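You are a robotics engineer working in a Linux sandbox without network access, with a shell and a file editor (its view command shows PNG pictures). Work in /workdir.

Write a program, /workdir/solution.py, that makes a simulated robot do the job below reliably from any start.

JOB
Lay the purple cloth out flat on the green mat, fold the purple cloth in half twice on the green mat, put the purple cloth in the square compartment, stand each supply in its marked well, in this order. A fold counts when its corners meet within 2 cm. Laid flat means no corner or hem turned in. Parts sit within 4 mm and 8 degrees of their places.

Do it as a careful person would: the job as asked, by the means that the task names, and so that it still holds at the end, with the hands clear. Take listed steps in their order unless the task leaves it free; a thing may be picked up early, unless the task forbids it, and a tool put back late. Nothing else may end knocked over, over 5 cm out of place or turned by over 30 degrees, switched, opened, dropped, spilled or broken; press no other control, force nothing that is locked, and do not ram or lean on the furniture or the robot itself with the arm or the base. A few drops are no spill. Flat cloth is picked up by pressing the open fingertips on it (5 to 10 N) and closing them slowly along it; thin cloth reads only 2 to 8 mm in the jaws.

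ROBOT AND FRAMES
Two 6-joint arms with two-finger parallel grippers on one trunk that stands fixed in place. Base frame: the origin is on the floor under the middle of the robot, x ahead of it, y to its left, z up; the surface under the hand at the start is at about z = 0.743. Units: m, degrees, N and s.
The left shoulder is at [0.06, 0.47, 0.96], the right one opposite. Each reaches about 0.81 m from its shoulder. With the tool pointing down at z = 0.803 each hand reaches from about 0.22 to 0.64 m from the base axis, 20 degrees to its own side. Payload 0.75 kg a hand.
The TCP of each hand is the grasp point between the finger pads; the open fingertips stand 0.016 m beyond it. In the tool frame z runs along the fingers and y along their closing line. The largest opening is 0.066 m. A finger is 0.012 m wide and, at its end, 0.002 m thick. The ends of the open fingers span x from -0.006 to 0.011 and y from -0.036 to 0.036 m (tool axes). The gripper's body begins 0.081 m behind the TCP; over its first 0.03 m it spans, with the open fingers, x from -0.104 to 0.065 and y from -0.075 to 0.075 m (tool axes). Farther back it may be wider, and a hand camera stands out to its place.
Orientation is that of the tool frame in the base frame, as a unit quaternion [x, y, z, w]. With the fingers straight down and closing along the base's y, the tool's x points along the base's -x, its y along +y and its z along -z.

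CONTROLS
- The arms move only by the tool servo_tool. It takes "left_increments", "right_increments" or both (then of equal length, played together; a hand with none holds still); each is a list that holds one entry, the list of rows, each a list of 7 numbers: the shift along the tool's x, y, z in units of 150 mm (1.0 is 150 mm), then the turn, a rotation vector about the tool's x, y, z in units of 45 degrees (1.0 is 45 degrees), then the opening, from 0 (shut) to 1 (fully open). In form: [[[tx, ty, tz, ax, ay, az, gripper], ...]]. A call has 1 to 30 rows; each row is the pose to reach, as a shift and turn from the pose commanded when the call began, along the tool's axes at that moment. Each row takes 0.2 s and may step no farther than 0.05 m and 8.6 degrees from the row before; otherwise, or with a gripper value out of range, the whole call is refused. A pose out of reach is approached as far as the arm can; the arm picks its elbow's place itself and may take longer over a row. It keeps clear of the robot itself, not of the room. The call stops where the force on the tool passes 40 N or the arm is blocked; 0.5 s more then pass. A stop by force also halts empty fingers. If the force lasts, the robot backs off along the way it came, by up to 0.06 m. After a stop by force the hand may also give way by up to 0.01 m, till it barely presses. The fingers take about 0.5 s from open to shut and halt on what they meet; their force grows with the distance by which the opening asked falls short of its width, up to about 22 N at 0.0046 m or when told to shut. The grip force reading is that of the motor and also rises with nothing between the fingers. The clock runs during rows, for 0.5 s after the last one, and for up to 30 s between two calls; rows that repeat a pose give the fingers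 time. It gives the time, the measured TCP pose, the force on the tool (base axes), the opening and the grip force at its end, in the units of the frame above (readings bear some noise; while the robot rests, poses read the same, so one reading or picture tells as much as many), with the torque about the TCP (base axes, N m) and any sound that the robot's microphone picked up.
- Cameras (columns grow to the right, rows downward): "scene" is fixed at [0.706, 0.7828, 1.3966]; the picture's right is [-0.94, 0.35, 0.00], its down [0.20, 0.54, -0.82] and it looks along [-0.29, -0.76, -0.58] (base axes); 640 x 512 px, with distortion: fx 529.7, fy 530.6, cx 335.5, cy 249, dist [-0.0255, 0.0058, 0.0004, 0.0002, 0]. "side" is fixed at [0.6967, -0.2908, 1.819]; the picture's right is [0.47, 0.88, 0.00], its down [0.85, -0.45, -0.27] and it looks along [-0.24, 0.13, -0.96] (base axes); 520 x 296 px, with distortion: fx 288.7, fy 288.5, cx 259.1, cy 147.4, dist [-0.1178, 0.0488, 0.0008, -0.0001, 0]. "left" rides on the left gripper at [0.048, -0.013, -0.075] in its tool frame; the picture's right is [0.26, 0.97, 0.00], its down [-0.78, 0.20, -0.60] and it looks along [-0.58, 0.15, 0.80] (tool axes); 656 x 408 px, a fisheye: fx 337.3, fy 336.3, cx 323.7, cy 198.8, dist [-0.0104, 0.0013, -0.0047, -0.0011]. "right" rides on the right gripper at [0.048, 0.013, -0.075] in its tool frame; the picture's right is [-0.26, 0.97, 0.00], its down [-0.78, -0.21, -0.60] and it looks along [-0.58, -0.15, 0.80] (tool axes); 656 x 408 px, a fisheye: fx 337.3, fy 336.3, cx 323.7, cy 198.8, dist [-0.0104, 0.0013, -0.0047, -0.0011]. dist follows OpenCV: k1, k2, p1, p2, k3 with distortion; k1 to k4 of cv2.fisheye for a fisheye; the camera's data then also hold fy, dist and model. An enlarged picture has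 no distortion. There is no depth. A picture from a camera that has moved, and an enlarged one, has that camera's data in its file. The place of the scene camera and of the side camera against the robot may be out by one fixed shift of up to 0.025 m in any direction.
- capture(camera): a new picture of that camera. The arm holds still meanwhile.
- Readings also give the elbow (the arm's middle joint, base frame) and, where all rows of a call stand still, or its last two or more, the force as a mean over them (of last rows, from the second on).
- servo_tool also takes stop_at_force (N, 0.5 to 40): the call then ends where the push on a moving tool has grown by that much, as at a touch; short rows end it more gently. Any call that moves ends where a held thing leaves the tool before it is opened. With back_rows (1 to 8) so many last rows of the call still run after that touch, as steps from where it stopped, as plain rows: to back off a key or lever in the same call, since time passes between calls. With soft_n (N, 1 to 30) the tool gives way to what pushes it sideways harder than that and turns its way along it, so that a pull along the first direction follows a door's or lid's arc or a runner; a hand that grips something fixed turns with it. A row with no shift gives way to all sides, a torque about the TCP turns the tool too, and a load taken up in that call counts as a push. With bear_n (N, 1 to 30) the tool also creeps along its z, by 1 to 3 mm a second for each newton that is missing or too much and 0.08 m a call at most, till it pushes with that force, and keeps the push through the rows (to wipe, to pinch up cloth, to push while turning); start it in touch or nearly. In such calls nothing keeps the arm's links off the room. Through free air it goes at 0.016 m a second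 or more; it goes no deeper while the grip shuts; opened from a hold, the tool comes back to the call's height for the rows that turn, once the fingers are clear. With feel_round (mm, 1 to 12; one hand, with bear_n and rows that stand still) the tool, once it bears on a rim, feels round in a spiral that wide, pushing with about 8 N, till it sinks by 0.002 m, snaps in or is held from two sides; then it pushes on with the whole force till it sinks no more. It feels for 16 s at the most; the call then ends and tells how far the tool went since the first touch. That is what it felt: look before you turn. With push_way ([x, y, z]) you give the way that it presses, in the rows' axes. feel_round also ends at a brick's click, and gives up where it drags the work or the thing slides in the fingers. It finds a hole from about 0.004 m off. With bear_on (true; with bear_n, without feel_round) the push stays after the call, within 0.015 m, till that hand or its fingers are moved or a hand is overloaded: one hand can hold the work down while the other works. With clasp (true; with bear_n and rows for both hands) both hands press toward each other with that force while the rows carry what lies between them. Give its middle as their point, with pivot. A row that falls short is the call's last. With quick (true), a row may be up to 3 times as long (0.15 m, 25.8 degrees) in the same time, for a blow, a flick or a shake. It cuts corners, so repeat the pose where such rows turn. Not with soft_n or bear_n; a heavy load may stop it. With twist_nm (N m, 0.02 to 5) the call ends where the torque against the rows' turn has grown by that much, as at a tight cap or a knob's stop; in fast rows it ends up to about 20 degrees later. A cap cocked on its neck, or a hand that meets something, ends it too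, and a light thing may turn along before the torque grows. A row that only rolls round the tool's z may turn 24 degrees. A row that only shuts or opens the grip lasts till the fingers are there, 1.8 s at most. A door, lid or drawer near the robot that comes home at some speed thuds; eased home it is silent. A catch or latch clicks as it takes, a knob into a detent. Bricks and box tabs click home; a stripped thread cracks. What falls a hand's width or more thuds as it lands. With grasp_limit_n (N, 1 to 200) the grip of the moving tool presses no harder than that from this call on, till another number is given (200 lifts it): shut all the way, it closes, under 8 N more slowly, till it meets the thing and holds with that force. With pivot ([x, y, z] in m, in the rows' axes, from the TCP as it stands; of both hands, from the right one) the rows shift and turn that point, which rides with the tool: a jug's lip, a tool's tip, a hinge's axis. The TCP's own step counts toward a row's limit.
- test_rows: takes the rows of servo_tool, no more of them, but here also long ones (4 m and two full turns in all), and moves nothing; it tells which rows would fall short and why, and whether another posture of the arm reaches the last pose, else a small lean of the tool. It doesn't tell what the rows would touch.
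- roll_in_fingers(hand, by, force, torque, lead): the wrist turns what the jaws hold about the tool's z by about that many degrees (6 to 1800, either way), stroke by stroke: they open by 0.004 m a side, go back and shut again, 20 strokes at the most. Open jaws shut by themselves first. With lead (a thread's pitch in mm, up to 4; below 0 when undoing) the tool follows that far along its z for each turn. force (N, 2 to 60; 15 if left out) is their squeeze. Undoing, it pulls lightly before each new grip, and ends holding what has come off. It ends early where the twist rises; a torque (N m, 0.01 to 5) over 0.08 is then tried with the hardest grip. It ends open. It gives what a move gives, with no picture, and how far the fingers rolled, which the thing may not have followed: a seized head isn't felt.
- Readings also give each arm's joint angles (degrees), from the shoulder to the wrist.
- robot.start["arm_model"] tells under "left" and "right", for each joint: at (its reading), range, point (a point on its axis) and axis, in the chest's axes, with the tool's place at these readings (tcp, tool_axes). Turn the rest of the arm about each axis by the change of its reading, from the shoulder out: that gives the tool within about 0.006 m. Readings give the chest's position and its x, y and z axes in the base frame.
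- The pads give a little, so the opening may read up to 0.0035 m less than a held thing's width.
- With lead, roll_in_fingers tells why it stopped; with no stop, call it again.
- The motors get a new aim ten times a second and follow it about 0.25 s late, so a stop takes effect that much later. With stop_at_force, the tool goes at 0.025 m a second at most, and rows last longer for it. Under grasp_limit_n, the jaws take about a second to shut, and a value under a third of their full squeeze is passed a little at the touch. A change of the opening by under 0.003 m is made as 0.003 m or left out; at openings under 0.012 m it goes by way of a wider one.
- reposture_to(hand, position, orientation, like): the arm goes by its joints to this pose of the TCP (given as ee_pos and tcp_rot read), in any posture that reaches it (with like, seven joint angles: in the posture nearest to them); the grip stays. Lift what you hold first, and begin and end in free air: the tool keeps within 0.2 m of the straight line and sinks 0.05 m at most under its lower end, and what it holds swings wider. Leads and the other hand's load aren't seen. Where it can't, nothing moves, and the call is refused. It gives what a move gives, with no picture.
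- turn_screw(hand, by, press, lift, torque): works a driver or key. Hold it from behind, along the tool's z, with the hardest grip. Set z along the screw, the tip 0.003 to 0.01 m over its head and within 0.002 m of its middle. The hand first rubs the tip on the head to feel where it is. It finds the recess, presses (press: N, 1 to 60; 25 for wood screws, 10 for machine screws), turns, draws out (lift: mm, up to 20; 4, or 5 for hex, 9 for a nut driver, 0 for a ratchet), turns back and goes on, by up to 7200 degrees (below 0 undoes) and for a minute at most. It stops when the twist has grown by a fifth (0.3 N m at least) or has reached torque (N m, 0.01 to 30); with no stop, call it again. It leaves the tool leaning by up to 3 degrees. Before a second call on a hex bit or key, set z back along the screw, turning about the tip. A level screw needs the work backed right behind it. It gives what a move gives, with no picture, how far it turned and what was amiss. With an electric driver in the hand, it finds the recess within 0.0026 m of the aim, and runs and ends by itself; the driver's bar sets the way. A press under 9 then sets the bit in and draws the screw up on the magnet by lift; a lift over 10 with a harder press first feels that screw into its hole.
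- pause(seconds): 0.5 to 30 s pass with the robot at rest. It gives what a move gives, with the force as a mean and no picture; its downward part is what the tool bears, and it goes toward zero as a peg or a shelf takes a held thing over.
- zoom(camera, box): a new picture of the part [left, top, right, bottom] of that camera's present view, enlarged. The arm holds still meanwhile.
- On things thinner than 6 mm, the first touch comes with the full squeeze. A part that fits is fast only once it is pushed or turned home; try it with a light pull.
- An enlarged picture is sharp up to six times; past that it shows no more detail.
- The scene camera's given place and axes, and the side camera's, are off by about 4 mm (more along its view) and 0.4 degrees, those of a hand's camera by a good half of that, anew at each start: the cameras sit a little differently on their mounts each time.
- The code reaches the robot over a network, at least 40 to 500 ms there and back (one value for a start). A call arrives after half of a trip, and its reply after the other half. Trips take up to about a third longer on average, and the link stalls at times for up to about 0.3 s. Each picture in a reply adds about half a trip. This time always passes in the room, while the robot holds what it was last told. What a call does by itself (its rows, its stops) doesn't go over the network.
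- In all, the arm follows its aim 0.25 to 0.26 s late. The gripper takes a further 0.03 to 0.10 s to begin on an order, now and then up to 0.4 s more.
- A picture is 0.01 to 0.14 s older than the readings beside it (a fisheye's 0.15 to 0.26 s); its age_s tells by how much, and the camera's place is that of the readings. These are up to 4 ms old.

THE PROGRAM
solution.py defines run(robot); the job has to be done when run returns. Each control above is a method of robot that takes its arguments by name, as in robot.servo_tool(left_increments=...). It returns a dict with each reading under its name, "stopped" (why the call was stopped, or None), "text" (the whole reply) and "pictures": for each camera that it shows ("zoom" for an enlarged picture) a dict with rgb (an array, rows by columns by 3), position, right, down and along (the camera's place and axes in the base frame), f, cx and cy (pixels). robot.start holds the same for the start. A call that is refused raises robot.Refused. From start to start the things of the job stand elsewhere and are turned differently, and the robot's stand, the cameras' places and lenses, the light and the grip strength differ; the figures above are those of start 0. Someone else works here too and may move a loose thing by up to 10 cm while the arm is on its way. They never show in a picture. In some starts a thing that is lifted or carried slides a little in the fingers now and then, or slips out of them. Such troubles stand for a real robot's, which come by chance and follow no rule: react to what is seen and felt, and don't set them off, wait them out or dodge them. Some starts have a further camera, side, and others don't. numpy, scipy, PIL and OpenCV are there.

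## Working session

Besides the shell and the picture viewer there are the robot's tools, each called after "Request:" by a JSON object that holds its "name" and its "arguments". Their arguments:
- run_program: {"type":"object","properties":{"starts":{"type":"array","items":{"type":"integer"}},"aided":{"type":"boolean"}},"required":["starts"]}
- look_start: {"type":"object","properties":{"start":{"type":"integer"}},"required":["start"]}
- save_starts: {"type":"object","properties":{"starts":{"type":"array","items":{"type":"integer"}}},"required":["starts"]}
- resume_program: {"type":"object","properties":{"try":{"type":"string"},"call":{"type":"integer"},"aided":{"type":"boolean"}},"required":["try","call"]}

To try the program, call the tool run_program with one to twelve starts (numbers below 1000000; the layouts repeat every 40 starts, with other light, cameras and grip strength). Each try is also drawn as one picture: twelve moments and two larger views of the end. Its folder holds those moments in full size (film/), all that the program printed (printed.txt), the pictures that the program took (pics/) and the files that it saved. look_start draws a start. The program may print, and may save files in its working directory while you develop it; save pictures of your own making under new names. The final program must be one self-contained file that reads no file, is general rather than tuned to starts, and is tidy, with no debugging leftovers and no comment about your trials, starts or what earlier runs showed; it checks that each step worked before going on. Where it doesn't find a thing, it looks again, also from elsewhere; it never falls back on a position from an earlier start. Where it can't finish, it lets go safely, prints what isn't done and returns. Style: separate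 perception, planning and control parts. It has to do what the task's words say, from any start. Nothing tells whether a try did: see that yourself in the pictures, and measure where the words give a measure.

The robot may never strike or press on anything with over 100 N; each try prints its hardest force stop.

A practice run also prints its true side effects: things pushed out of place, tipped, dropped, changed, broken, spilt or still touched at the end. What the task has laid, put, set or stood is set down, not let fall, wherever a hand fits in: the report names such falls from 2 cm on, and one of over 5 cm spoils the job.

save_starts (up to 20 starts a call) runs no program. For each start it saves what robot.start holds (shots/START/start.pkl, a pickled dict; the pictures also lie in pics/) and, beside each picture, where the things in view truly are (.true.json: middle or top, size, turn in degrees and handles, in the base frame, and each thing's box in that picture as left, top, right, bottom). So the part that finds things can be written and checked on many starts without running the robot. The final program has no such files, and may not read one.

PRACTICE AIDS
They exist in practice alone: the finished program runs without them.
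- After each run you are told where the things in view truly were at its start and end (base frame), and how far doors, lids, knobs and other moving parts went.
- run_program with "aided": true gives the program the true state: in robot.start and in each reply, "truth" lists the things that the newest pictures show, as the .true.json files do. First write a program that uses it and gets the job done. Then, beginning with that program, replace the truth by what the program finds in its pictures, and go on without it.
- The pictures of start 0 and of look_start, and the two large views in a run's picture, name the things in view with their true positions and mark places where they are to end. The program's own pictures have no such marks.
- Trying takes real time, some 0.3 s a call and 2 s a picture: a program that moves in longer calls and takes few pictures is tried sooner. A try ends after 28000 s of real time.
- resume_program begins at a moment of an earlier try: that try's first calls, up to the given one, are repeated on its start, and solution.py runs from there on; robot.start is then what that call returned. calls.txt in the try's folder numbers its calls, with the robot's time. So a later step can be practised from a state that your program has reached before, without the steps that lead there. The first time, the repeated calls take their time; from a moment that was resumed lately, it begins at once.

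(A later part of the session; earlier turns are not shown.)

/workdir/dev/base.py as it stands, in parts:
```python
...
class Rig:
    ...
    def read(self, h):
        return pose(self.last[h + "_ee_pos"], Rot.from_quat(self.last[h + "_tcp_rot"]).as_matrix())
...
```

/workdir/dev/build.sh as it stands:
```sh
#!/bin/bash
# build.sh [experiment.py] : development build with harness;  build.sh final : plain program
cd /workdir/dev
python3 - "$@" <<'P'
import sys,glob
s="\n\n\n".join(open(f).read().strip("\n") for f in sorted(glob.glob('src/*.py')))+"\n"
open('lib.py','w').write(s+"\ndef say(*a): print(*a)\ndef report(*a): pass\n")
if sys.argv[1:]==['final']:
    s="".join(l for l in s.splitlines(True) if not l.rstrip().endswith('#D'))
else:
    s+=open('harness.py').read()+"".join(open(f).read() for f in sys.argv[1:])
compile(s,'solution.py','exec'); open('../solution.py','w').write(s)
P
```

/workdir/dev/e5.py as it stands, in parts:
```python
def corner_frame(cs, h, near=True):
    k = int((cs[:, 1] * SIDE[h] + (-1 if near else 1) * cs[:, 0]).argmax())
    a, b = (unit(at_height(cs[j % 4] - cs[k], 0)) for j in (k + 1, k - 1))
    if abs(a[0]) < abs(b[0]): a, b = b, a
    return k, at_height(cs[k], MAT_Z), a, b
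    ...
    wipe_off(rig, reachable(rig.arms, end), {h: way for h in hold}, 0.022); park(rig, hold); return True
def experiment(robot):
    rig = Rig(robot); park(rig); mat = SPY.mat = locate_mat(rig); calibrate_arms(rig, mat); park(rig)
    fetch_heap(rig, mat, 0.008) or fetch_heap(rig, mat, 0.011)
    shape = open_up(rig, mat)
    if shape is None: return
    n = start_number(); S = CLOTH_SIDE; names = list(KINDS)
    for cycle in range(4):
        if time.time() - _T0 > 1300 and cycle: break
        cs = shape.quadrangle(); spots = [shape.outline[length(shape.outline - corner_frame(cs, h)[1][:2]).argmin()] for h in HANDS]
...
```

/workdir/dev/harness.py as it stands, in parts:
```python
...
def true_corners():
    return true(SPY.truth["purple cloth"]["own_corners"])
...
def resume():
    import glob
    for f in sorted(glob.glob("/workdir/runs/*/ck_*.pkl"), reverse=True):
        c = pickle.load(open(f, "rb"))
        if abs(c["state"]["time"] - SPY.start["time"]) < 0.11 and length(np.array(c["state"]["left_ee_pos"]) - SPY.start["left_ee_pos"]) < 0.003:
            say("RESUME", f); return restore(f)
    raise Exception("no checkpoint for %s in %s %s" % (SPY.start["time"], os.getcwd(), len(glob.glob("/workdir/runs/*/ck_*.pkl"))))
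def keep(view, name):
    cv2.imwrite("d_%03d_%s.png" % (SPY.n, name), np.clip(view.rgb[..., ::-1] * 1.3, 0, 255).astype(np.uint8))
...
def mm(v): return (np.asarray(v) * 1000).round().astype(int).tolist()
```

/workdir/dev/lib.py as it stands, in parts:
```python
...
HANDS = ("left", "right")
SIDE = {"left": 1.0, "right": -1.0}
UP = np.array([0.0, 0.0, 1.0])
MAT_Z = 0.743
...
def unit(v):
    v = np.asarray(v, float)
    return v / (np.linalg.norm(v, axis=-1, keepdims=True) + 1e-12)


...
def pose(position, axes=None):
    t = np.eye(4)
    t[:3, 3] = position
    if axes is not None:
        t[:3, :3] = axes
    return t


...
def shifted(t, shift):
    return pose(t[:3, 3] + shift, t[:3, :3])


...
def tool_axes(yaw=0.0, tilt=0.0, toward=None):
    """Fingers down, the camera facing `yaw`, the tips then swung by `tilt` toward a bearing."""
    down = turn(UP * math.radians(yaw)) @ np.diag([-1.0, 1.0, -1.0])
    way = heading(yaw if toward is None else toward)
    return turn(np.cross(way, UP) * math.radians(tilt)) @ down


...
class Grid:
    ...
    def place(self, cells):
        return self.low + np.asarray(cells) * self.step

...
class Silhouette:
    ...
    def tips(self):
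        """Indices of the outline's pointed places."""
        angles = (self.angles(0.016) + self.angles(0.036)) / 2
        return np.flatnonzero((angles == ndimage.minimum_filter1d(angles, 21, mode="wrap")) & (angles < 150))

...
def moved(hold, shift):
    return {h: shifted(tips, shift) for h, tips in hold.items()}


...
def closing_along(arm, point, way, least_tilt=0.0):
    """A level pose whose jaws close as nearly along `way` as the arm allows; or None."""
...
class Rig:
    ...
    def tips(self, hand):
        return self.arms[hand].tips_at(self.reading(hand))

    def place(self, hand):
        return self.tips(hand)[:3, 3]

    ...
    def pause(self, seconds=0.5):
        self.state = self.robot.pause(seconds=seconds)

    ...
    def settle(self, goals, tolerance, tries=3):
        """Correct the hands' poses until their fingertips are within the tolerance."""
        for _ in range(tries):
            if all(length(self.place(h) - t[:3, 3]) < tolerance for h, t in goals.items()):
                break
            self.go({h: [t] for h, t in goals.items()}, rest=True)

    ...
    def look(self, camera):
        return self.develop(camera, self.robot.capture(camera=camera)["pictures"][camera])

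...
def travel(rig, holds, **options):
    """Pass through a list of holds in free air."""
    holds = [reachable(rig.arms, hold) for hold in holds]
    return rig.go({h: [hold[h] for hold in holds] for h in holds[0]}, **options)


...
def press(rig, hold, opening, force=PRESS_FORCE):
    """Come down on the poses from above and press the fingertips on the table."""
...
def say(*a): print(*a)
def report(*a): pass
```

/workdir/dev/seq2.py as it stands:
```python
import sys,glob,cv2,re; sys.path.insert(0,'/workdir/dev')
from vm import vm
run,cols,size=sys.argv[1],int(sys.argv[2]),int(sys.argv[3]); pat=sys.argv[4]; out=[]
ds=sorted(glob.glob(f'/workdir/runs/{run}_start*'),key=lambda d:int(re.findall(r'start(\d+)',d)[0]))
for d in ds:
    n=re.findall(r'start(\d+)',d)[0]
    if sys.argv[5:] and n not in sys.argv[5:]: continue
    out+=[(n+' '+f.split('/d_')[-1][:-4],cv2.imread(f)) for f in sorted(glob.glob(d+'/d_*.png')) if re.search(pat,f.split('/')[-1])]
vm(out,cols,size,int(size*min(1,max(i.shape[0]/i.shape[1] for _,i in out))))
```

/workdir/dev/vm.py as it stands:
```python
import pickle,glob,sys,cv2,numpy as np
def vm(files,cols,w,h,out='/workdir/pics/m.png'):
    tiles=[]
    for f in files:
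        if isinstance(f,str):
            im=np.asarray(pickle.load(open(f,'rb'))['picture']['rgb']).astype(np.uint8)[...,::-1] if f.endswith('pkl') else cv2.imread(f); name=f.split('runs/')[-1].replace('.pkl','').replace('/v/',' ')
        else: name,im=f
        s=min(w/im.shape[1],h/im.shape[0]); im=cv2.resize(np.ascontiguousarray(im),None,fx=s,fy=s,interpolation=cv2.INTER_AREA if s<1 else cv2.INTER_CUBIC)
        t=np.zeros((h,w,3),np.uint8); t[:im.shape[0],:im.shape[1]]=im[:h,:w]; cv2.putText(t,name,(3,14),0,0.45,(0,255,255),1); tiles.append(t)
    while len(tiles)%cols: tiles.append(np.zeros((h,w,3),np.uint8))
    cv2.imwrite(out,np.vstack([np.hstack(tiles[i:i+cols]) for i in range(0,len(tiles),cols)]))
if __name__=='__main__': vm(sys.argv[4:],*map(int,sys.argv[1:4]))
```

View /workdir/pics/m.png

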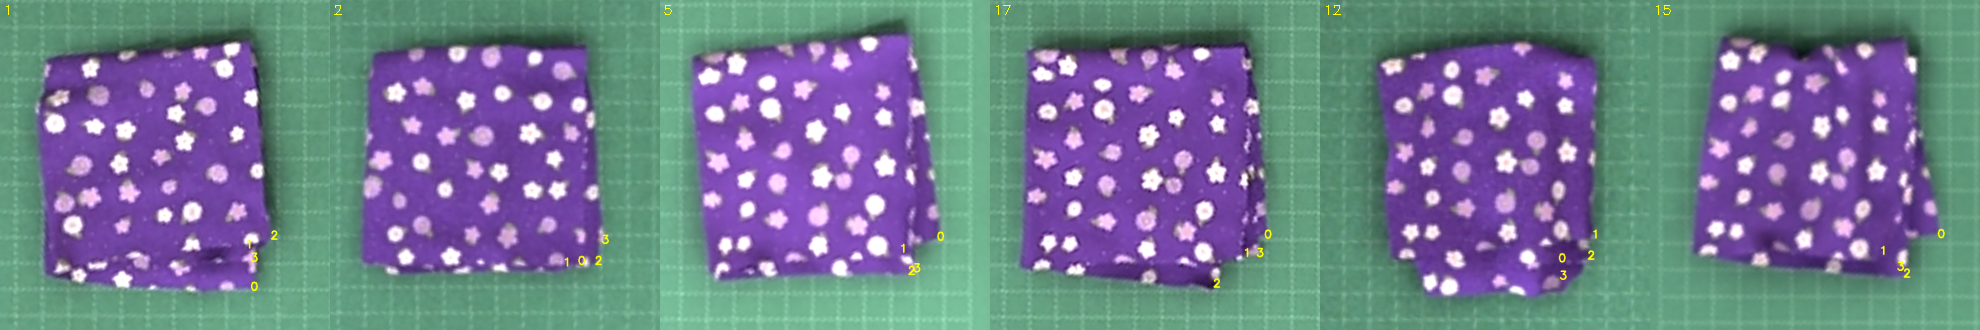

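```bash
cd /workdir/dev; python3 - <<'E'
s=open('e5.py').read()
open('common.py','w').write(s[:s.index('def experiment')])
E
cat > e6.py <<'E'
def experiment(robot):
    rig, mat, _ = resume(); report("resumed")
    def frames(): return {h: corner_frame(true_corners(), h) for h in HANDS}
    def view(name):
        travel(rig, [{h: shifted(rig.tips(h), UP * 0.04) for h in HANDS}, {h: pose(c + UP * 0.035 - 0.035 * unit(ex - ey) * 0 - 0.03 * ey, tool_axes(-60 * SIDE[h], 20)) for h, (k, c, ex, ey) in frames().items()}], opening=0.066)
        for h in HANDS: keep(rig.look(h), name)
        say(name, [mm(true_corners()[k] - SPY.mat) for k, *_ in frames().values()])
    view("before")
    for name, inset, stroke, wait in (("pat", 0.008, 0.0, 0), ("long", 0.006, 0.0, 10), ("stroke", 0.04, 0.06, 0)):
        fr = frames(); hold = {h: closing_along(rig.arms[h], c + unit(ex + ey) * inset, ex + ey) for h, (k, c, ex, ey) in fr.items()}
        if stroke:
            hold = moved(hold, UP * 0.003); travel(rig, [moved(hold, UP * 0.03), hold], opening=0.0, rest=True); rig.settle(hold, 0.001, 2)
            travel(rig, [{h: shifted(hold[h], -stroke * unit(ex + ey)) for h, (k, c, ex, ey) in fr.items()}], pace=0.008)
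        else:
            press(rig, hold, 0.0, 6.0)
        if wait: rig.pause(wait)
        say(" down", [mm(true_corners()[k] - rig.place(h)) for h, (k, *_) in fr.items()], [mm(rig.place(h)[2] - MAT_Z) for h in HANDS])
        view(name)
E
./build.sh common.py e6.py
```

```text
(no output)
```

Request:
{"name": "resume_program", "arguments": {"try": "010_start5", "call": 139, "aided": true}}

```text
start 5: the program ran to its end; ended at 306 s after 0 calls; force stops 2, the hardest at 51 N; side effects: none; picture: runs/011_start5/film.png
truly, at the start (base frame, m): purple cloth middle [0.469, 0.286, 0.763], its own corners [[0.389, 0.356, 0.741], [0.44, 0.255, 0.741], [0.431, 0.181, 0.741], [0.537, 0.352, 0.741]], 20% lying open; green mat top [0.375, -0.04, 0.743], turned -90.0 degrees; square compartment top [0.402, -0.395, 0.745], turned -90.0 degrees; small foam ball middle [0.405, 0.425, 0.762], turned 96.0 degrees; small glue pot middle [0.32, 0.236, 0.761], turned -145.0 degrees; blue pin tube middle [0.337, 0.332, 0.764], turned 37.0 degrees; red ribbon roll middle [0.239, 0.245, 0.755], turned -146.0 degrees; gold thread bobbin middle [0.234, 0.366, 0.76], turned 34.0 degrees
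truly, at the end (base frame, m): purple cloth middle [0.442, -0.037, 0.745], its own corners [[0.599, -0.206, 0.754], [0.598, 0.131, 0.755], [0.278, 0.132, 0.754], [0.276, -0.195, 0.755]], 98% lying open; green mat top [0.375, -0.04, 0.743], turned -90.0 degrees; square compartment top [0.403, -0.395, 0.745], turned -90.0 degrees; small foam ball middle [0.405, 0.425, 0.762], turned 96.0 degrees; small glue pot middle [0.32, 0.236, 0.761], turned -145.0 degrees; blue pin tube middle [0.337, 0.332, 0.764], turned 37.0 degrees; red ribbon roll middle [0.239, 0.245, 0.755], turned -146.0 degrees; gold thread bobbin middle [0.234, 0.366, 0.76], turned 34.0 degrees; wooden kit case middle [0.361, -0.395, 0.752], turned -90.0 degrees
Exception: no checkpoint for 305.9 in /workdir/runs/011_start5 90
```

Request:
{"name": "resume_program", "arguments": {"try": "010_start2", "call": 120, "aided": true}}

```text
start 2: the program ran to its end; ended at 287 s after 29 calls; force stops 0; side effects: none; picture: runs/012_start2/film.png
truly, at the start (base frame, m): purple cloth middle [0.493, 0.319, 0.762], its own corners [[0.431, 0.41, 0.741], [0.456, 0.295, 0.741], [0.454, 0.218, 0.741], [0.588, 0.375, 0.741]], 21% lying open; green mat top [0.425, -0.04, 0.743], turned -90.0 degrees; square compartment top [0.452, -0.395, 0.745], turned -90.0 degrees; small foam ball middle [0.318, 0.416, 0.762], turned -176.0 degrees; small glue pot middle [0.283, 0.287, 0.761], turned -179.0 degrees; blue pin tube middle [0.38, 0.317, 0.764], turned 25.0 degrees; red ribbon roll middle [0.393, 0.388, 0.755], turned -64.0 degrees; gold thread bobbin middle [0.263, 0.233, 0.76], turned 78.0 degrees
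truly, at the end (base frame, m): purple cloth middle [0.487, -0.035, 0.745], its own corners [[0.322, 0.132, 0.751], [0.645, 0.127, 0.752], [0.649, -0.201, 0.754], [0.322, -0.2, 0.744]], 100% lying open; green mat top [0.425, -0.04, 0.743], turned -90.0 degrees; square compartment top [0.452, -0.395, 0.745], turned -90.0 degrees; small foam ball middle [0.318, 0.416, 0.762], turned -176.0 degrees; small glue pot middle [0.283, 0.287, 0.761], turned -179.0 degrees; blue pin tube middle [0.38, 0.317, 0.764], turned 25.0 degrees; red ribbon roll middle [0.393, 0.388, 0.755], turned -64.0 degrees; gold thread bobbin middle [0.263, 0.233, 0.76], turned 78.0 degrees; wooden kit case middle [0.41, -0.395, 0.752], turned -90.0 degrees
```

```bash
cd /workdir/dev; ls -ld --time-style=full-iso ../runs/01[12]*; cat ../runs/01[12]*/log.txt | grep -vE "touch|force" | cut -c1-150; python3 seq2.py '01[12]' 8 246 .
```

```text
drwxr-xr-x 4 agent agent 4096 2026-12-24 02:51:17.646491589 +0000 ../runs/011_start5
drwxr-xr-x 5 agent agent 4096 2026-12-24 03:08:47.090541759 +0000 ../runs/012_start2
[#0 306s r801] Traceback (most recent call last):
  File "solution.py", line 1306, in run
    try: (globals().get("experiment") or _main)(SPY)
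         ~~~~~~~~~~~~~~~~~~~~~~~~~~~~~~~~~~~~~~^^^^^
  File "solution.py", line 1373, in experiment
    rig, mat, _ = resume(); report("resumed")
                  ~~~~~~^^
  File "solution.py", line 1336, in resume
    raise Exception("no checkpoint for %s in %s %s" % (SPY.start["time"], os.getcwd(), len(glob.glob("/workdir/runs/*/ck_*.pkl"))))
Exception: no checkpoint for 305.9 in /workdir/runs/011_start5 90

[#0 306s r801] END
[#0 234s r804] RESUME /workdir/runs/010_start2/ck_flat0.pkl
[#120 234s r804] resumed open 0.98 corners(mm, mat) [[-80, 169, 11], [242, 161, 10], [241, -168, 12], [-86, -160, 3]]
[#123 237s r811] before [[-80, 169, 11], [-86, -160, 3]]
[#129 246s r824]  down [[-8, 8, -1], [-6, -6, -1]] [1, 1]
[#132 250s r834] pat [[-79, 168, 7], [-81, -157, 1]]
[#139 270s r885]  down [[-8, 7, -1], [-4, -4, -1]] [1, 1]
[#142 274s r896] long [[-81, 169, 6], [-78, -154, 1]]
[#146 283s r919]  down [[-13, -10, 5], [-14, 2, -1]] [1, 2]
[#149 286s r929] stroke [[-103, 172, 8], [-103, -160, 1]]
[#149 286s r929] END
```

View /workdir/pics/m.png

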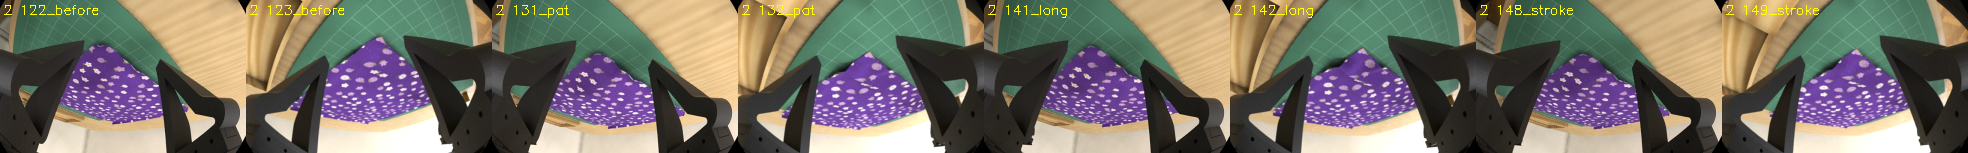

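```bash
cd /workdir/dev; ls -la . src; cat build.sh; wc -l src/*.py harness.py common.py e5.py
```

```text
.:
total 804
drwxr-xr-x 3 agent agent   4096 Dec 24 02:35 .
drwxr-xr-x 7 agent agent   4096 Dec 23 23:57 ..
-rw-r--r-- 1 agent agent   2441 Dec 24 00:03 a1.py
-rw-r--r-- 1 agent agent   1587 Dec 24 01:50 a10.py
-rw-r--r-- 1 agent agent   3970 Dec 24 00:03 a2.py
-rw-r--r-- 1 agent agent   2175 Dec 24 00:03 a3.py
-rw-r--r-- 1 agent agent   1207 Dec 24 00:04 a4.py
-rw-r--r-- 1 agent agent   3169 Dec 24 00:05 a5.py
-rw-r--r-- 1 agent agent   1476 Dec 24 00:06 a6.py
-rw-r--r-- 1 agent agent    432 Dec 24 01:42 a7.py
-rw-r--r-- 1 agent agent    656 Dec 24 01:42 a8.py
-rw-r--r-- 1 agent agent    836 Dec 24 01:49 a9.py
-rw-r--r-- 1 agent agent   8081 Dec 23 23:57 base.py
-rwxr-xr-x 1 agent agent    587 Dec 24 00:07 build.sh
-rw-r--r-- 1 agent agent 613975 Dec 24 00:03 cal.pkl
-rw-r--r-- 1 agent agent   2160 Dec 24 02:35 common.py
-rw-r--r-- 1 agent agent   3150 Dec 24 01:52 dry.py
-rw-r--r-- 1 agent agent   4263 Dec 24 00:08 e1.py
-rw-r--r-- 1 agent agent    296 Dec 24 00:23 e2.py
-rw-r--r-- 1 agent agent   3003 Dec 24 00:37 e3.py
-rw-r--r-- 1 agent agent   4499 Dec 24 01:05 e4.py
-rw-r--r-- 1 agent agent   7217 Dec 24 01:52 e5.py
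-rw-r--r-- 1 agent agent   1318 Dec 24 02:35 e6.py
-rw-r--r-- 1 agent agent   2063 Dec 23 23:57 e_cal.py
-rw-r--r-- 1 agent agent   5579 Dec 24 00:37 harness.py
-rwxr-xr-x 1 agent agent    531 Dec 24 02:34 lg.sh
-rw-r--r-- 1 agent agent  57221 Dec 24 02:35 lib.py
-rw-r--r-- 1 agent agent    808 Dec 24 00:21 off.py
-rw-r--r-- 1 agent agent    538 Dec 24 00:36 seq.py
-rw-r--r-- 1 agent agent    578 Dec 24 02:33 seq2.py
drwxr-xr-x 2 agent agent   4096 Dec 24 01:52 src
-rw-r--r-- 1 agent agent   1072 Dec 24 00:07 t1.py
-rw-r--r-- 1 agent agent    797 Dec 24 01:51 t2.py
-rw-r--r-- 1 agent agent    907 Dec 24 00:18 vm.py

src:
total 76
drwxr-xr-x 2 agent agent  4096 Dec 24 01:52 .
drwxr-xr-x 3 agent agent  4096 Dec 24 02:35 ..
-rw-r--r-- 1 agent agent  3737 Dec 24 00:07 10_geometry.py
-rw-r--r-- 1 agent agent 11478 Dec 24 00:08 20_view.py
-rw-r--r-- 1 agent agent  5117 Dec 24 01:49 30_cloth_view.py
-rw-r--r-- 1 agent agent  7525 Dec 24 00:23 40_arm.py
-rw-r--r-- 1 agent agent  6684 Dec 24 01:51 50_cloth_plan.py
-rw-r--r-- 1 agent agent  9443 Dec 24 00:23 60_rig.py
-rw-r--r-- 1 agent agent  3739 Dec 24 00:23 70_calibrate.py
-rw-r--r-- 1 agent agent  9439 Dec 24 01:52 75_cloth_moves.py
#!/bin/bash
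# build.sh [experiment.py] : development build with harness;  build.sh final : plain program
cd /workdir/dev
python3 - "$@" <<'P'
import sys,glob
s="\n\n\n".join(open(f).read().strip("\n") for f in sorted(glob.glob('src/*.py')))+"\n"
open('lib.py','w').write(s+"\ndef say(*a): print(*a)\ndef report(*a): pass\n")
if sys.argv[1:]==['final']:
    s="".join(l for l in s.splitlines(True) if not l.rstrip().endswith('#D'))
else:
    s+=open('harness.py').read()+"".join(open(f).read() for f in sys.argv[1:])
compile(s,'solution.py','exec'); open('../solution.py','w').write(s)
P
  133 src/10_geometry.py
  250 src/20_view.py
   98 src/30_cloth_view.py
  143 src/40_arm.py
  145 src/50_cloth_plan.py
  194 src/60_rig.py
   77 src/70_calibrate.py
  199 src/75_cloth_moves.py
   88 harness.py
   30 common.py
   89 e5.py
 1446 total
```

```bash
cd /workdir/dev; cat src/00* src/10_geometry.py src/20_view.py
```

```text
import itertools
import math

import cv2
import numpy as np
from scipy import ndimage
from scipy.spatial.transform import Rotation

# ======================================================================================
# Geometry
# ======================================================================================

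HANDS = ("left", "right")
SIDE = {"left": 1.0, "right": -1.0}
UP = np.array([0.0, 0.0, 1.0])

MAT_Z = 0.743
TABLE_Z = MAT_Z - 0.003
MAT_HALF = np.array([0.20, 0.22])
MAT_CELL = 0.02


class Setback(Exception):
    """A step cannot be completed."""


def unit(v):
    v = np.asarray(v, float)
    return v / (np.linalg.norm(v, axis=-1, keepdims=True) + 1e-12)


def length(v):
    return np.linalg.norm(v, axis=-1)


def at_height(xy, z):
    xy = np.asarray(xy, float)[..., :2]
    return np.concatenate([xy, np.full(xy.shape[:-1] + (1,), z)], -1)


def heading(degrees):
    a = np.radians(degrees)
    return np.stack([np.cos(a), np.sin(a), np.zeros_like(a)], -1)


def bearing(v):
    return math.degrees(math.atan2(v[1], v[0]))


def wrap(degrees, period=360.0):
    return (degrees + period / 2) % period - period / 2


def across(v):
    """Plane vectors turned a quarter turn anticlockwise."""
    return np.stack([-v[..., 1], v[..., 0]], -1)


def turn(vector):
    return Rotation.from_rotvec(vector).as_matrix()


def turn_vector(matrix):
    return Rotation.from_matrix(matrix).as_rotvec()


def pose(position, axes=None):
    t = np.eye(4)
    t[:3, 3] = position
    if axes is not None:
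        t[:3, :3] = axes
    return t


def carry(t, points):
    return np.asarray(points) @ t[:3, :3].T + t[:3, 3]


def shifted(t, shift):
    return pose(t[:3, 3] + shift, t[:3, :3])


def nudge(twist, pivot):
    """The motion that turns by twist[3:] about the pivot and shifts by twist[:3]."""
    r = turn(twist[3:])
    return pose(pivot + twist[:3] - r @ pivot, r)


def twist_between(start, end):
    return np.concatenate([end[:3, 3] - start[:3, 3], turn_vector(end[:3, :3] @ start[:3, :3].T)])


def tool_axes(yaw=0.0, tilt=0.0, toward=None):
    """Fingers down, the camera facing `yaw`, the tips then swung by `tilt` toward a bearing."""
    down = turn(UP * math.radians(yaw)) @ np.diag([-1.0, 1.0, -1.0])
    way = heading(yaw if toward is None else toward)
    return turn(np.cross(way, UP) * math.radians(tilt)) @ down


def yaw_and_lean(axes):
    """Inverse of tool_axes: the yaw, and the tilt as a level vector in degrees."""
    fingers = axes[:, 2]
    tilt = math.atan2(length(fingers[:2]), -fingers[2])
    way = unit(at_height(fingers, 0.0))
    down = turn(-np.cross(way, UP) * tilt) @ axes
    return bearing(-down[:, 0]), way * math.degrees(tilt)


def box_corners(centre, half):
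    return np.asarray(centre)[:2] + np.array([[-1, -1], [1, -1], [1, 1], [-1, 1]]) * half


def robust_fit(residuals, prior, scales, start=None):
    """Gauss-Newton with Cauchy weights and a zero-mean prior (an information matrix).

    Returns the estimate, the information that the data gave, and the residuals.
    """
    x = np.zeros(len(prior)) if start is None else np.array(start, float)
    information = np.zeros_like(prior)
    for scale in scales:
        r = residuals(x)
        slope = np.stack([(residuals(x + e * 1e-6) - r) / 1e-6 for e in np.eye(len(x))], 1)
        step = np.zeros_like(x)
        for _ in range(6):
            weighted = slope.T / (1 + ((r + slope @ step) / scale) ** 2)
            information = weighted @ slope
            step = -np.linalg.solve(information + prior, weighted @ r + prior @ x)
        x = x + step
    return x, information, residuals(x)


def twist_prior(shift, degrees):
    return np.diag(np.repeat([shift, math.radians(degrees)], 3) ** -2.0)
# ======================================================================================
# Perception: pictures
# ======================================================================================

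MAT_COLOUR = np.array([69.0, 110.0, 88.0])


def blur(image, sigma):
    return cv2.GaussianBlur(np.asarray(image, np.float32), (0, 0), sigma)


def disc(radius):
    size = 2 * max(int(round(radius)), 1) + 1
    return cv2.getStructuringElement(cv2.MORPH_ELLIPSE, (size, size))


def morph(mask, operation, radius):
    return cv2.morphologyEx(mask.astype(np.uint8), operation, disc(radius)) > 0


def outlines(mask):
    found = cv2.findContours(mask.astype(np.uint8), cv2.RETR_EXTERNAL, cv2.CHAIN_APPROX_NONE)[0]
    return [c[:, 0].astype(float) for c in sorted(found, key=cv2.contourArea, reverse=True)]


def sample(image, pixels, outside=None):
    """Bilinear values of a one-channel image; beyond its border `outside`, or the nearest value."""
    return ndimage.map_coordinates(np.asarray(image, np.float32), [pixels[..., 1], pixels[..., 0]], order=1,
                                   mode="nearest" if outside is None else "constant", cval=outside or 0.0)


def snap(image, pixels, normals, reach):
    """Slide pixels along their normals to where the image rises most; also gives that rise per pixel."""
    steps = np.arange(-reach - 1, reach + 1.01, 0.25)
    profile = sample(image, pixels[:, None] + steps[None, :, None] * normals[:, None])
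    rise = 4 * ndimage.gaussian_filter1d(profile, 3, axis=1, order=1, mode="nearest")
    best = rise[:, 4:-4].argmax(1) + 4
    before, peak, after = (rise[np.arange(len(best)), best + k] for k in (-1, 0, 1))
    fine = np.clip((after - before) / np.maximum(4 * peak - 2 * before - 2 * after, 1e-9), -1, 1)
    return pixels + normals * (steps[best] + 0.25 * fine)[:, None], peak


class View:
    """A picture with its lens and the camera's pose in the table frame, as given and as corrected."""

    def __init__(self, picture, frame):
        self.rgb = np.asarray(picture["rgb"], np.float32)
        self.size = np.array(self.rgb.shape[1::-1])
        u, _, vt = np.linalg.svd(np.column_stack([picture["right"], picture["down"], picture["along"]]))
        self.nominal = frame @ pose(picture["position"], u @ vt)
        self.pose = self.nominal
        self.focal = np.array([picture["f"], picture.get("fy", picture["f"])], float)
        self.centre = np.array([picture["cx"], picture["cy"]], float)
        self.fisheye = picture.get("model") == "fisheye"
        self.dist = np.asarray(picture.get("dist", np.zeros(5)), float)

    @property
    def eye(self):
        return self.pose[:3, 3]

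    def project(self, points):
        c = (np.asarray(points, float) - self.eye) @ self.pose[:3, :3]
        if self.fisheye:
            r = length(c[..., :2]) + 1e-12
            angle = np.arctan2(r, c[..., 2])
            bend = np.polyval([*self.dist[::-1], 1.0], np.minimum(angle, 1.35) ** 2)
            xy = c[..., :2] * (angle * bend / r)[..., None]
        else:
            x, y = (c[..., k] / np.maximum(c[..., 2], 1e-3) for k in (0, 1))
            k1, k2, p1, p2, k3 = self.dist
            s = np.minimum(x * x + y * y, 2.0)
            bend = np.polyval([k3, k2, k1, 1.0], s)
            xy = np.stack([x * bend + 2 * p1 * x * y + p2 * (s + 2 * x * x),
                           y * bend + 2 * p2 * x * y + p1 * (s + 2 * y * y)], -1)
        return xy * self.focal + self.centre

    def rays(self, pixels):
        pixels = np.asarray(pixels, float)
        if pixels.size == 0:
            return np.zeros((0, 3))
        lens = np.diag([*self.focal, 1.0])
        lens[:2, 2] = self.centre
        straighten = cv2.fisheye.undistortPoints if self.fisheye else cv2.undistortPoints
        xy = straighten(pixels.reshape(-1, 1, 2).copy(), lens, self.dist).reshape(pixels.shape)
        return unit(at_height(xy, 1.0)) @ self.pose[:3, :3].T

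    def on_plane(self, pixels, z):
        return meet_plane(self.eye, self.rays(pixels), z)

    def shows(self, pixels, margin=2):
        return np.all((pixels >= margin) & (pixels <= self.size - 1 - margin), -1)

    def pixel_size(self, point):
        return length(np.asarray(point) - self.eye) / self.focal[0]

    def from_above(self, image, points, outside=0):
        """The image's values at a grid of points in the room."""
        pixels = self.project(points).astype(np.float32)
        return cv2.remap(np.asarray(image, np.float32), pixels[..., 0], pixels[..., 1], cv2.INTER_LINEAR,
                         borderValue=outside)

    def tints(self, sigma=0.8):
        """Log ratios of red and of blue to green, and the brightest channel."""
        smooth = blur(self.rgb, sigma) + 3
        return np.log(smooth[..., 0] / smooth[..., 1]), np.log(smooth[..., 2] / smooth[..., 1]), smooth.max(-1)


def meet_plane(eye, rays, z):
    return eye + rays * ((z - eye[2]) / np.minimum(rays[..., 2], -0.02))[..., None]


class Grid:
    """A level raster over the table; its columns run along x and its rows along y."""

    def __init__(self, centre, half, step):
        self.low = np.asarray(centre, float)[:2] - half
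        self.step = step
        count = np.broadcast_to(np.round(2 * np.asarray(half) / step).astype(int) + 1, 2)
        self.xy = self.place(np.stack(np.meshgrid(np.arange(count[0]), np.arange(count[1])), -1))

    def place(self, cells):
        return self.low + np.asarray(cells) * self.step

    def cell(self, xy):
        return (np.asarray(xy)[..., :2] - self.low) / self.step


# ======================================================================================
# Perception: the mat and the fingers as calibration targets
# ======================================================================================

# The fingertips' middle in the tool frame, and the edges of a finger that its camera sees in outline.
TIP = np.array([0.0033, 0.0, 0.017])
FINGER_EDGES = np.array([[[0.0110, 0.0098, 0.0017], [0.0087, 0.0034, 0.0143]],
                         [[0.0068, 0.0000, 0.0170], [-0.0002, 0.0000, 0.0170]],
                         [[-0.0024, 0.0002, 0.0148], [-0.0060, 0.0012, 0.0043]]])


def mat_mask(view):
    red, blue, bright = view.tints()
    green = (red < -0.2) & (blue < -0.08) & (blue > red - 0.12)
    if green.any():
        green &= bright > 0.4 * np.percentile(bright[green], 70)
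    return morph(morph(green, cv2.MORPH_OPEN, 1), cv2.MORPH_CLOSE, 2)


def colour_gain(view):
    """Channel gains that give the mat its usual colour, or None without enough mat in view."""
    inner = morph(mat_mask(view), cv2.MORPH_ERODE, 3)
    return (MAT_COLOUR / np.median(view.rgb[inner], 0)).astype(np.float32) if inner.sum() > 1000 else None


def find_mat(view):
    """The mat's middle and yaw as this camera has them, or None."""
    grid = Grid([0.5, 0.0], np.array([0.45, 0.6]), 0.002)
    seen = view.from_above(mat_mask(view), at_height(grid.xy, MAT_Z)) > 0.5
    for outline in outlines(morph(seen, cv2.MORPH_OPEN, 3))[:1]:
        centre, size, yaw = cv2.minAreaRect(outline.astype(np.float32))
        if np.abs(np.sort(size) * grid.step - 2 * MAT_HALF).max() < 0.04:
            return at_height(grid.place(centre), MAT_Z), wrap(yaw, 90.0)
    return None


def mat_border(view, mask):
    """Pixels where the mat ends and the table begins."""
    pixels = np.vstack([np.zeros((0, 2))] + [c[::2] for c in outlines(mask) if len(c) > 40])
    down, right = np.gradient(blur(mask, 2))
    out = -unit(np.stack([sample(right, pixels), sample(down, pixels)], -1))
    red, blue, _ = view.tints()
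    level = blur(view.rgb[..., 0], 0.6)
    beyond = pixels + 5 * out
    wood = ((sample(level, beyond) > 1.4 * sample(level, pixels - 4 * out))
            & (sample(red, beyond) > 0.03) & (sample(blue, beyond) < -0.18))
    return snap(level, pixels[wood], out[wood], 3)[0]


def mat_lines(view, mask):
    """Pixels on the crests of the mat's grid lines."""
    level = np.log(view.rgb.sum(-1) + 10)
    dx, dy, xx, yy, xy = (ndimage.gaussian_filter(level, 1.2, order=o, truncate=6)
                          for o in ((0, 1), (1, 0), (0, 2), (2, 0), (1, 1)))
    bend = (xx + yy) / 2 - np.hypot((xx - yy) / 2, xy)
    angle = 0.5 * np.arctan2(-2 * xy, yy - xx)
    normal = np.stack([np.cos(angle), np.sin(angle)], -1)
    offset = -(dx * normal[..., 0] + dy * normal[..., 1]) / np.minimum(bend, -1e-9)
    crest = morph(mask, cv2.MORPH_ERODE, 6) & (np.abs(offset) < 0.55)
    if crest.any():
        crest &= bend < min(-0.008, 0.5 * np.percentile(bend[crest], 5))
    pixels = np.argwhere(crest)[:, ::-1] + normal[crest] * offset[crest][:, None]
    return pixels[::len(pixels) // 1000 + 1]


def sight_on_mat(view, mat, pivot, prior, use_grid=True):
    """The twist about `pivot` that makes the camera agree with the mat, and its information; or None."""
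    mask = mat_mask(view)

    def hits(rays, twist):
        move = nudge(twist, pivot)
        return (meet_plane(carry(move, view.eye), rays @ move[:3, :3].T, MAT_Z) - mat)[:, :2]

    def usable(pixels, coarsest):
        rays = view.rays(pixels)
        grain = (view.eye[2] - MAT_Z) / np.minimum(rays[:, 2], -0.02) ** 2 / view.focal[0]
        return rays[grain < coarsest], grain[grain < coarsest]

    border, border_grain = usable(mat_border(view, mask), 0.005)
    lines, line_grain = usable(mat_lines(view, mask), 0.0016)
    if len(border) < 40:
        return None

    def off_border(twist):
        return (np.abs(hits(border, twist)) - MAT_HALF).max(1) / border_grain

    def off_lines(twist):
        d = wrap(hits(lines, twist), MAT_CELL)
        return np.where(np.abs(d[:, 0]) < np.abs(d[:, 1]), d[:, 0], d[:, 1]) / line_grain

    def off_both(twist):
        return np.concatenate([0.5 * off_border(twist), off_lines(twist)])

    twist, information, _ = robust_fit(lambda t: 0.3 * off_border(t), prior, (12, 6, 3, 1, 0.5, 0.3))
    if use_grid and len(lines) > 150:
        fine, fine_information, _ = robust_fit(off_both, prior, (4, 2, 1, 0.7, 0.7), twist)
        if np.median(np.abs(off_lines(fine))) < 0.7 and np.percentile(np.abs(off_border(fine)), 85) < 2.5:
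            return fine, fine_information
    return (twist, information * 0.1) if np.median(np.abs(off_border(twist))) < 1.0 else None


def camera_seat(shots):
    """How far a hand's camera sits off its nominal place, from (view, tool pose, opening) shots."""
    along = np.linspace(0, 1, 8)[:, None]
    points = np.vstack([a + (b - a) * along for a, b in FINGER_EDGES])
    ways = np.repeat(unit(FINGER_EDGES[:, 1] - FINGER_EDGES[:, 0]), len(along), 0)
    seat = np.zeros(3)
    for reach in (20, 10, 5, 3):
        marks = []
        for (view, tool, opening), side in itertools.product(shots, (-1, 1)):
            mirror = np.array([1, side, 1])
            edge = (points + [0, opening / 2, 0]) * mirror
            pixels = view.project(carry(tool, edge - seat))
            normals = side * across(unit(view.project(carry(tool, edge - seat + 0.001 * ways * mirror)) - pixels))
            found, rise = snap(np.minimum(view.rgb[..., 1], 130), pixels, normals, reach)
            good = rise > 6
            marks.append((view, tool, edge[good], found[good], normals[good]))

        def misfit(shift):
            return np.concatenate([((v.project(carry(t, e - shift)) - q) * n).sum(1) for v, t, e, q, n in marks])

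        seat = robust_fit(misfit, np.eye(3) / 0.003 ** 2, (reach / 3, reach / 6), seat)[0]
    return seatcat: 'src/00*': No such file or directory
```

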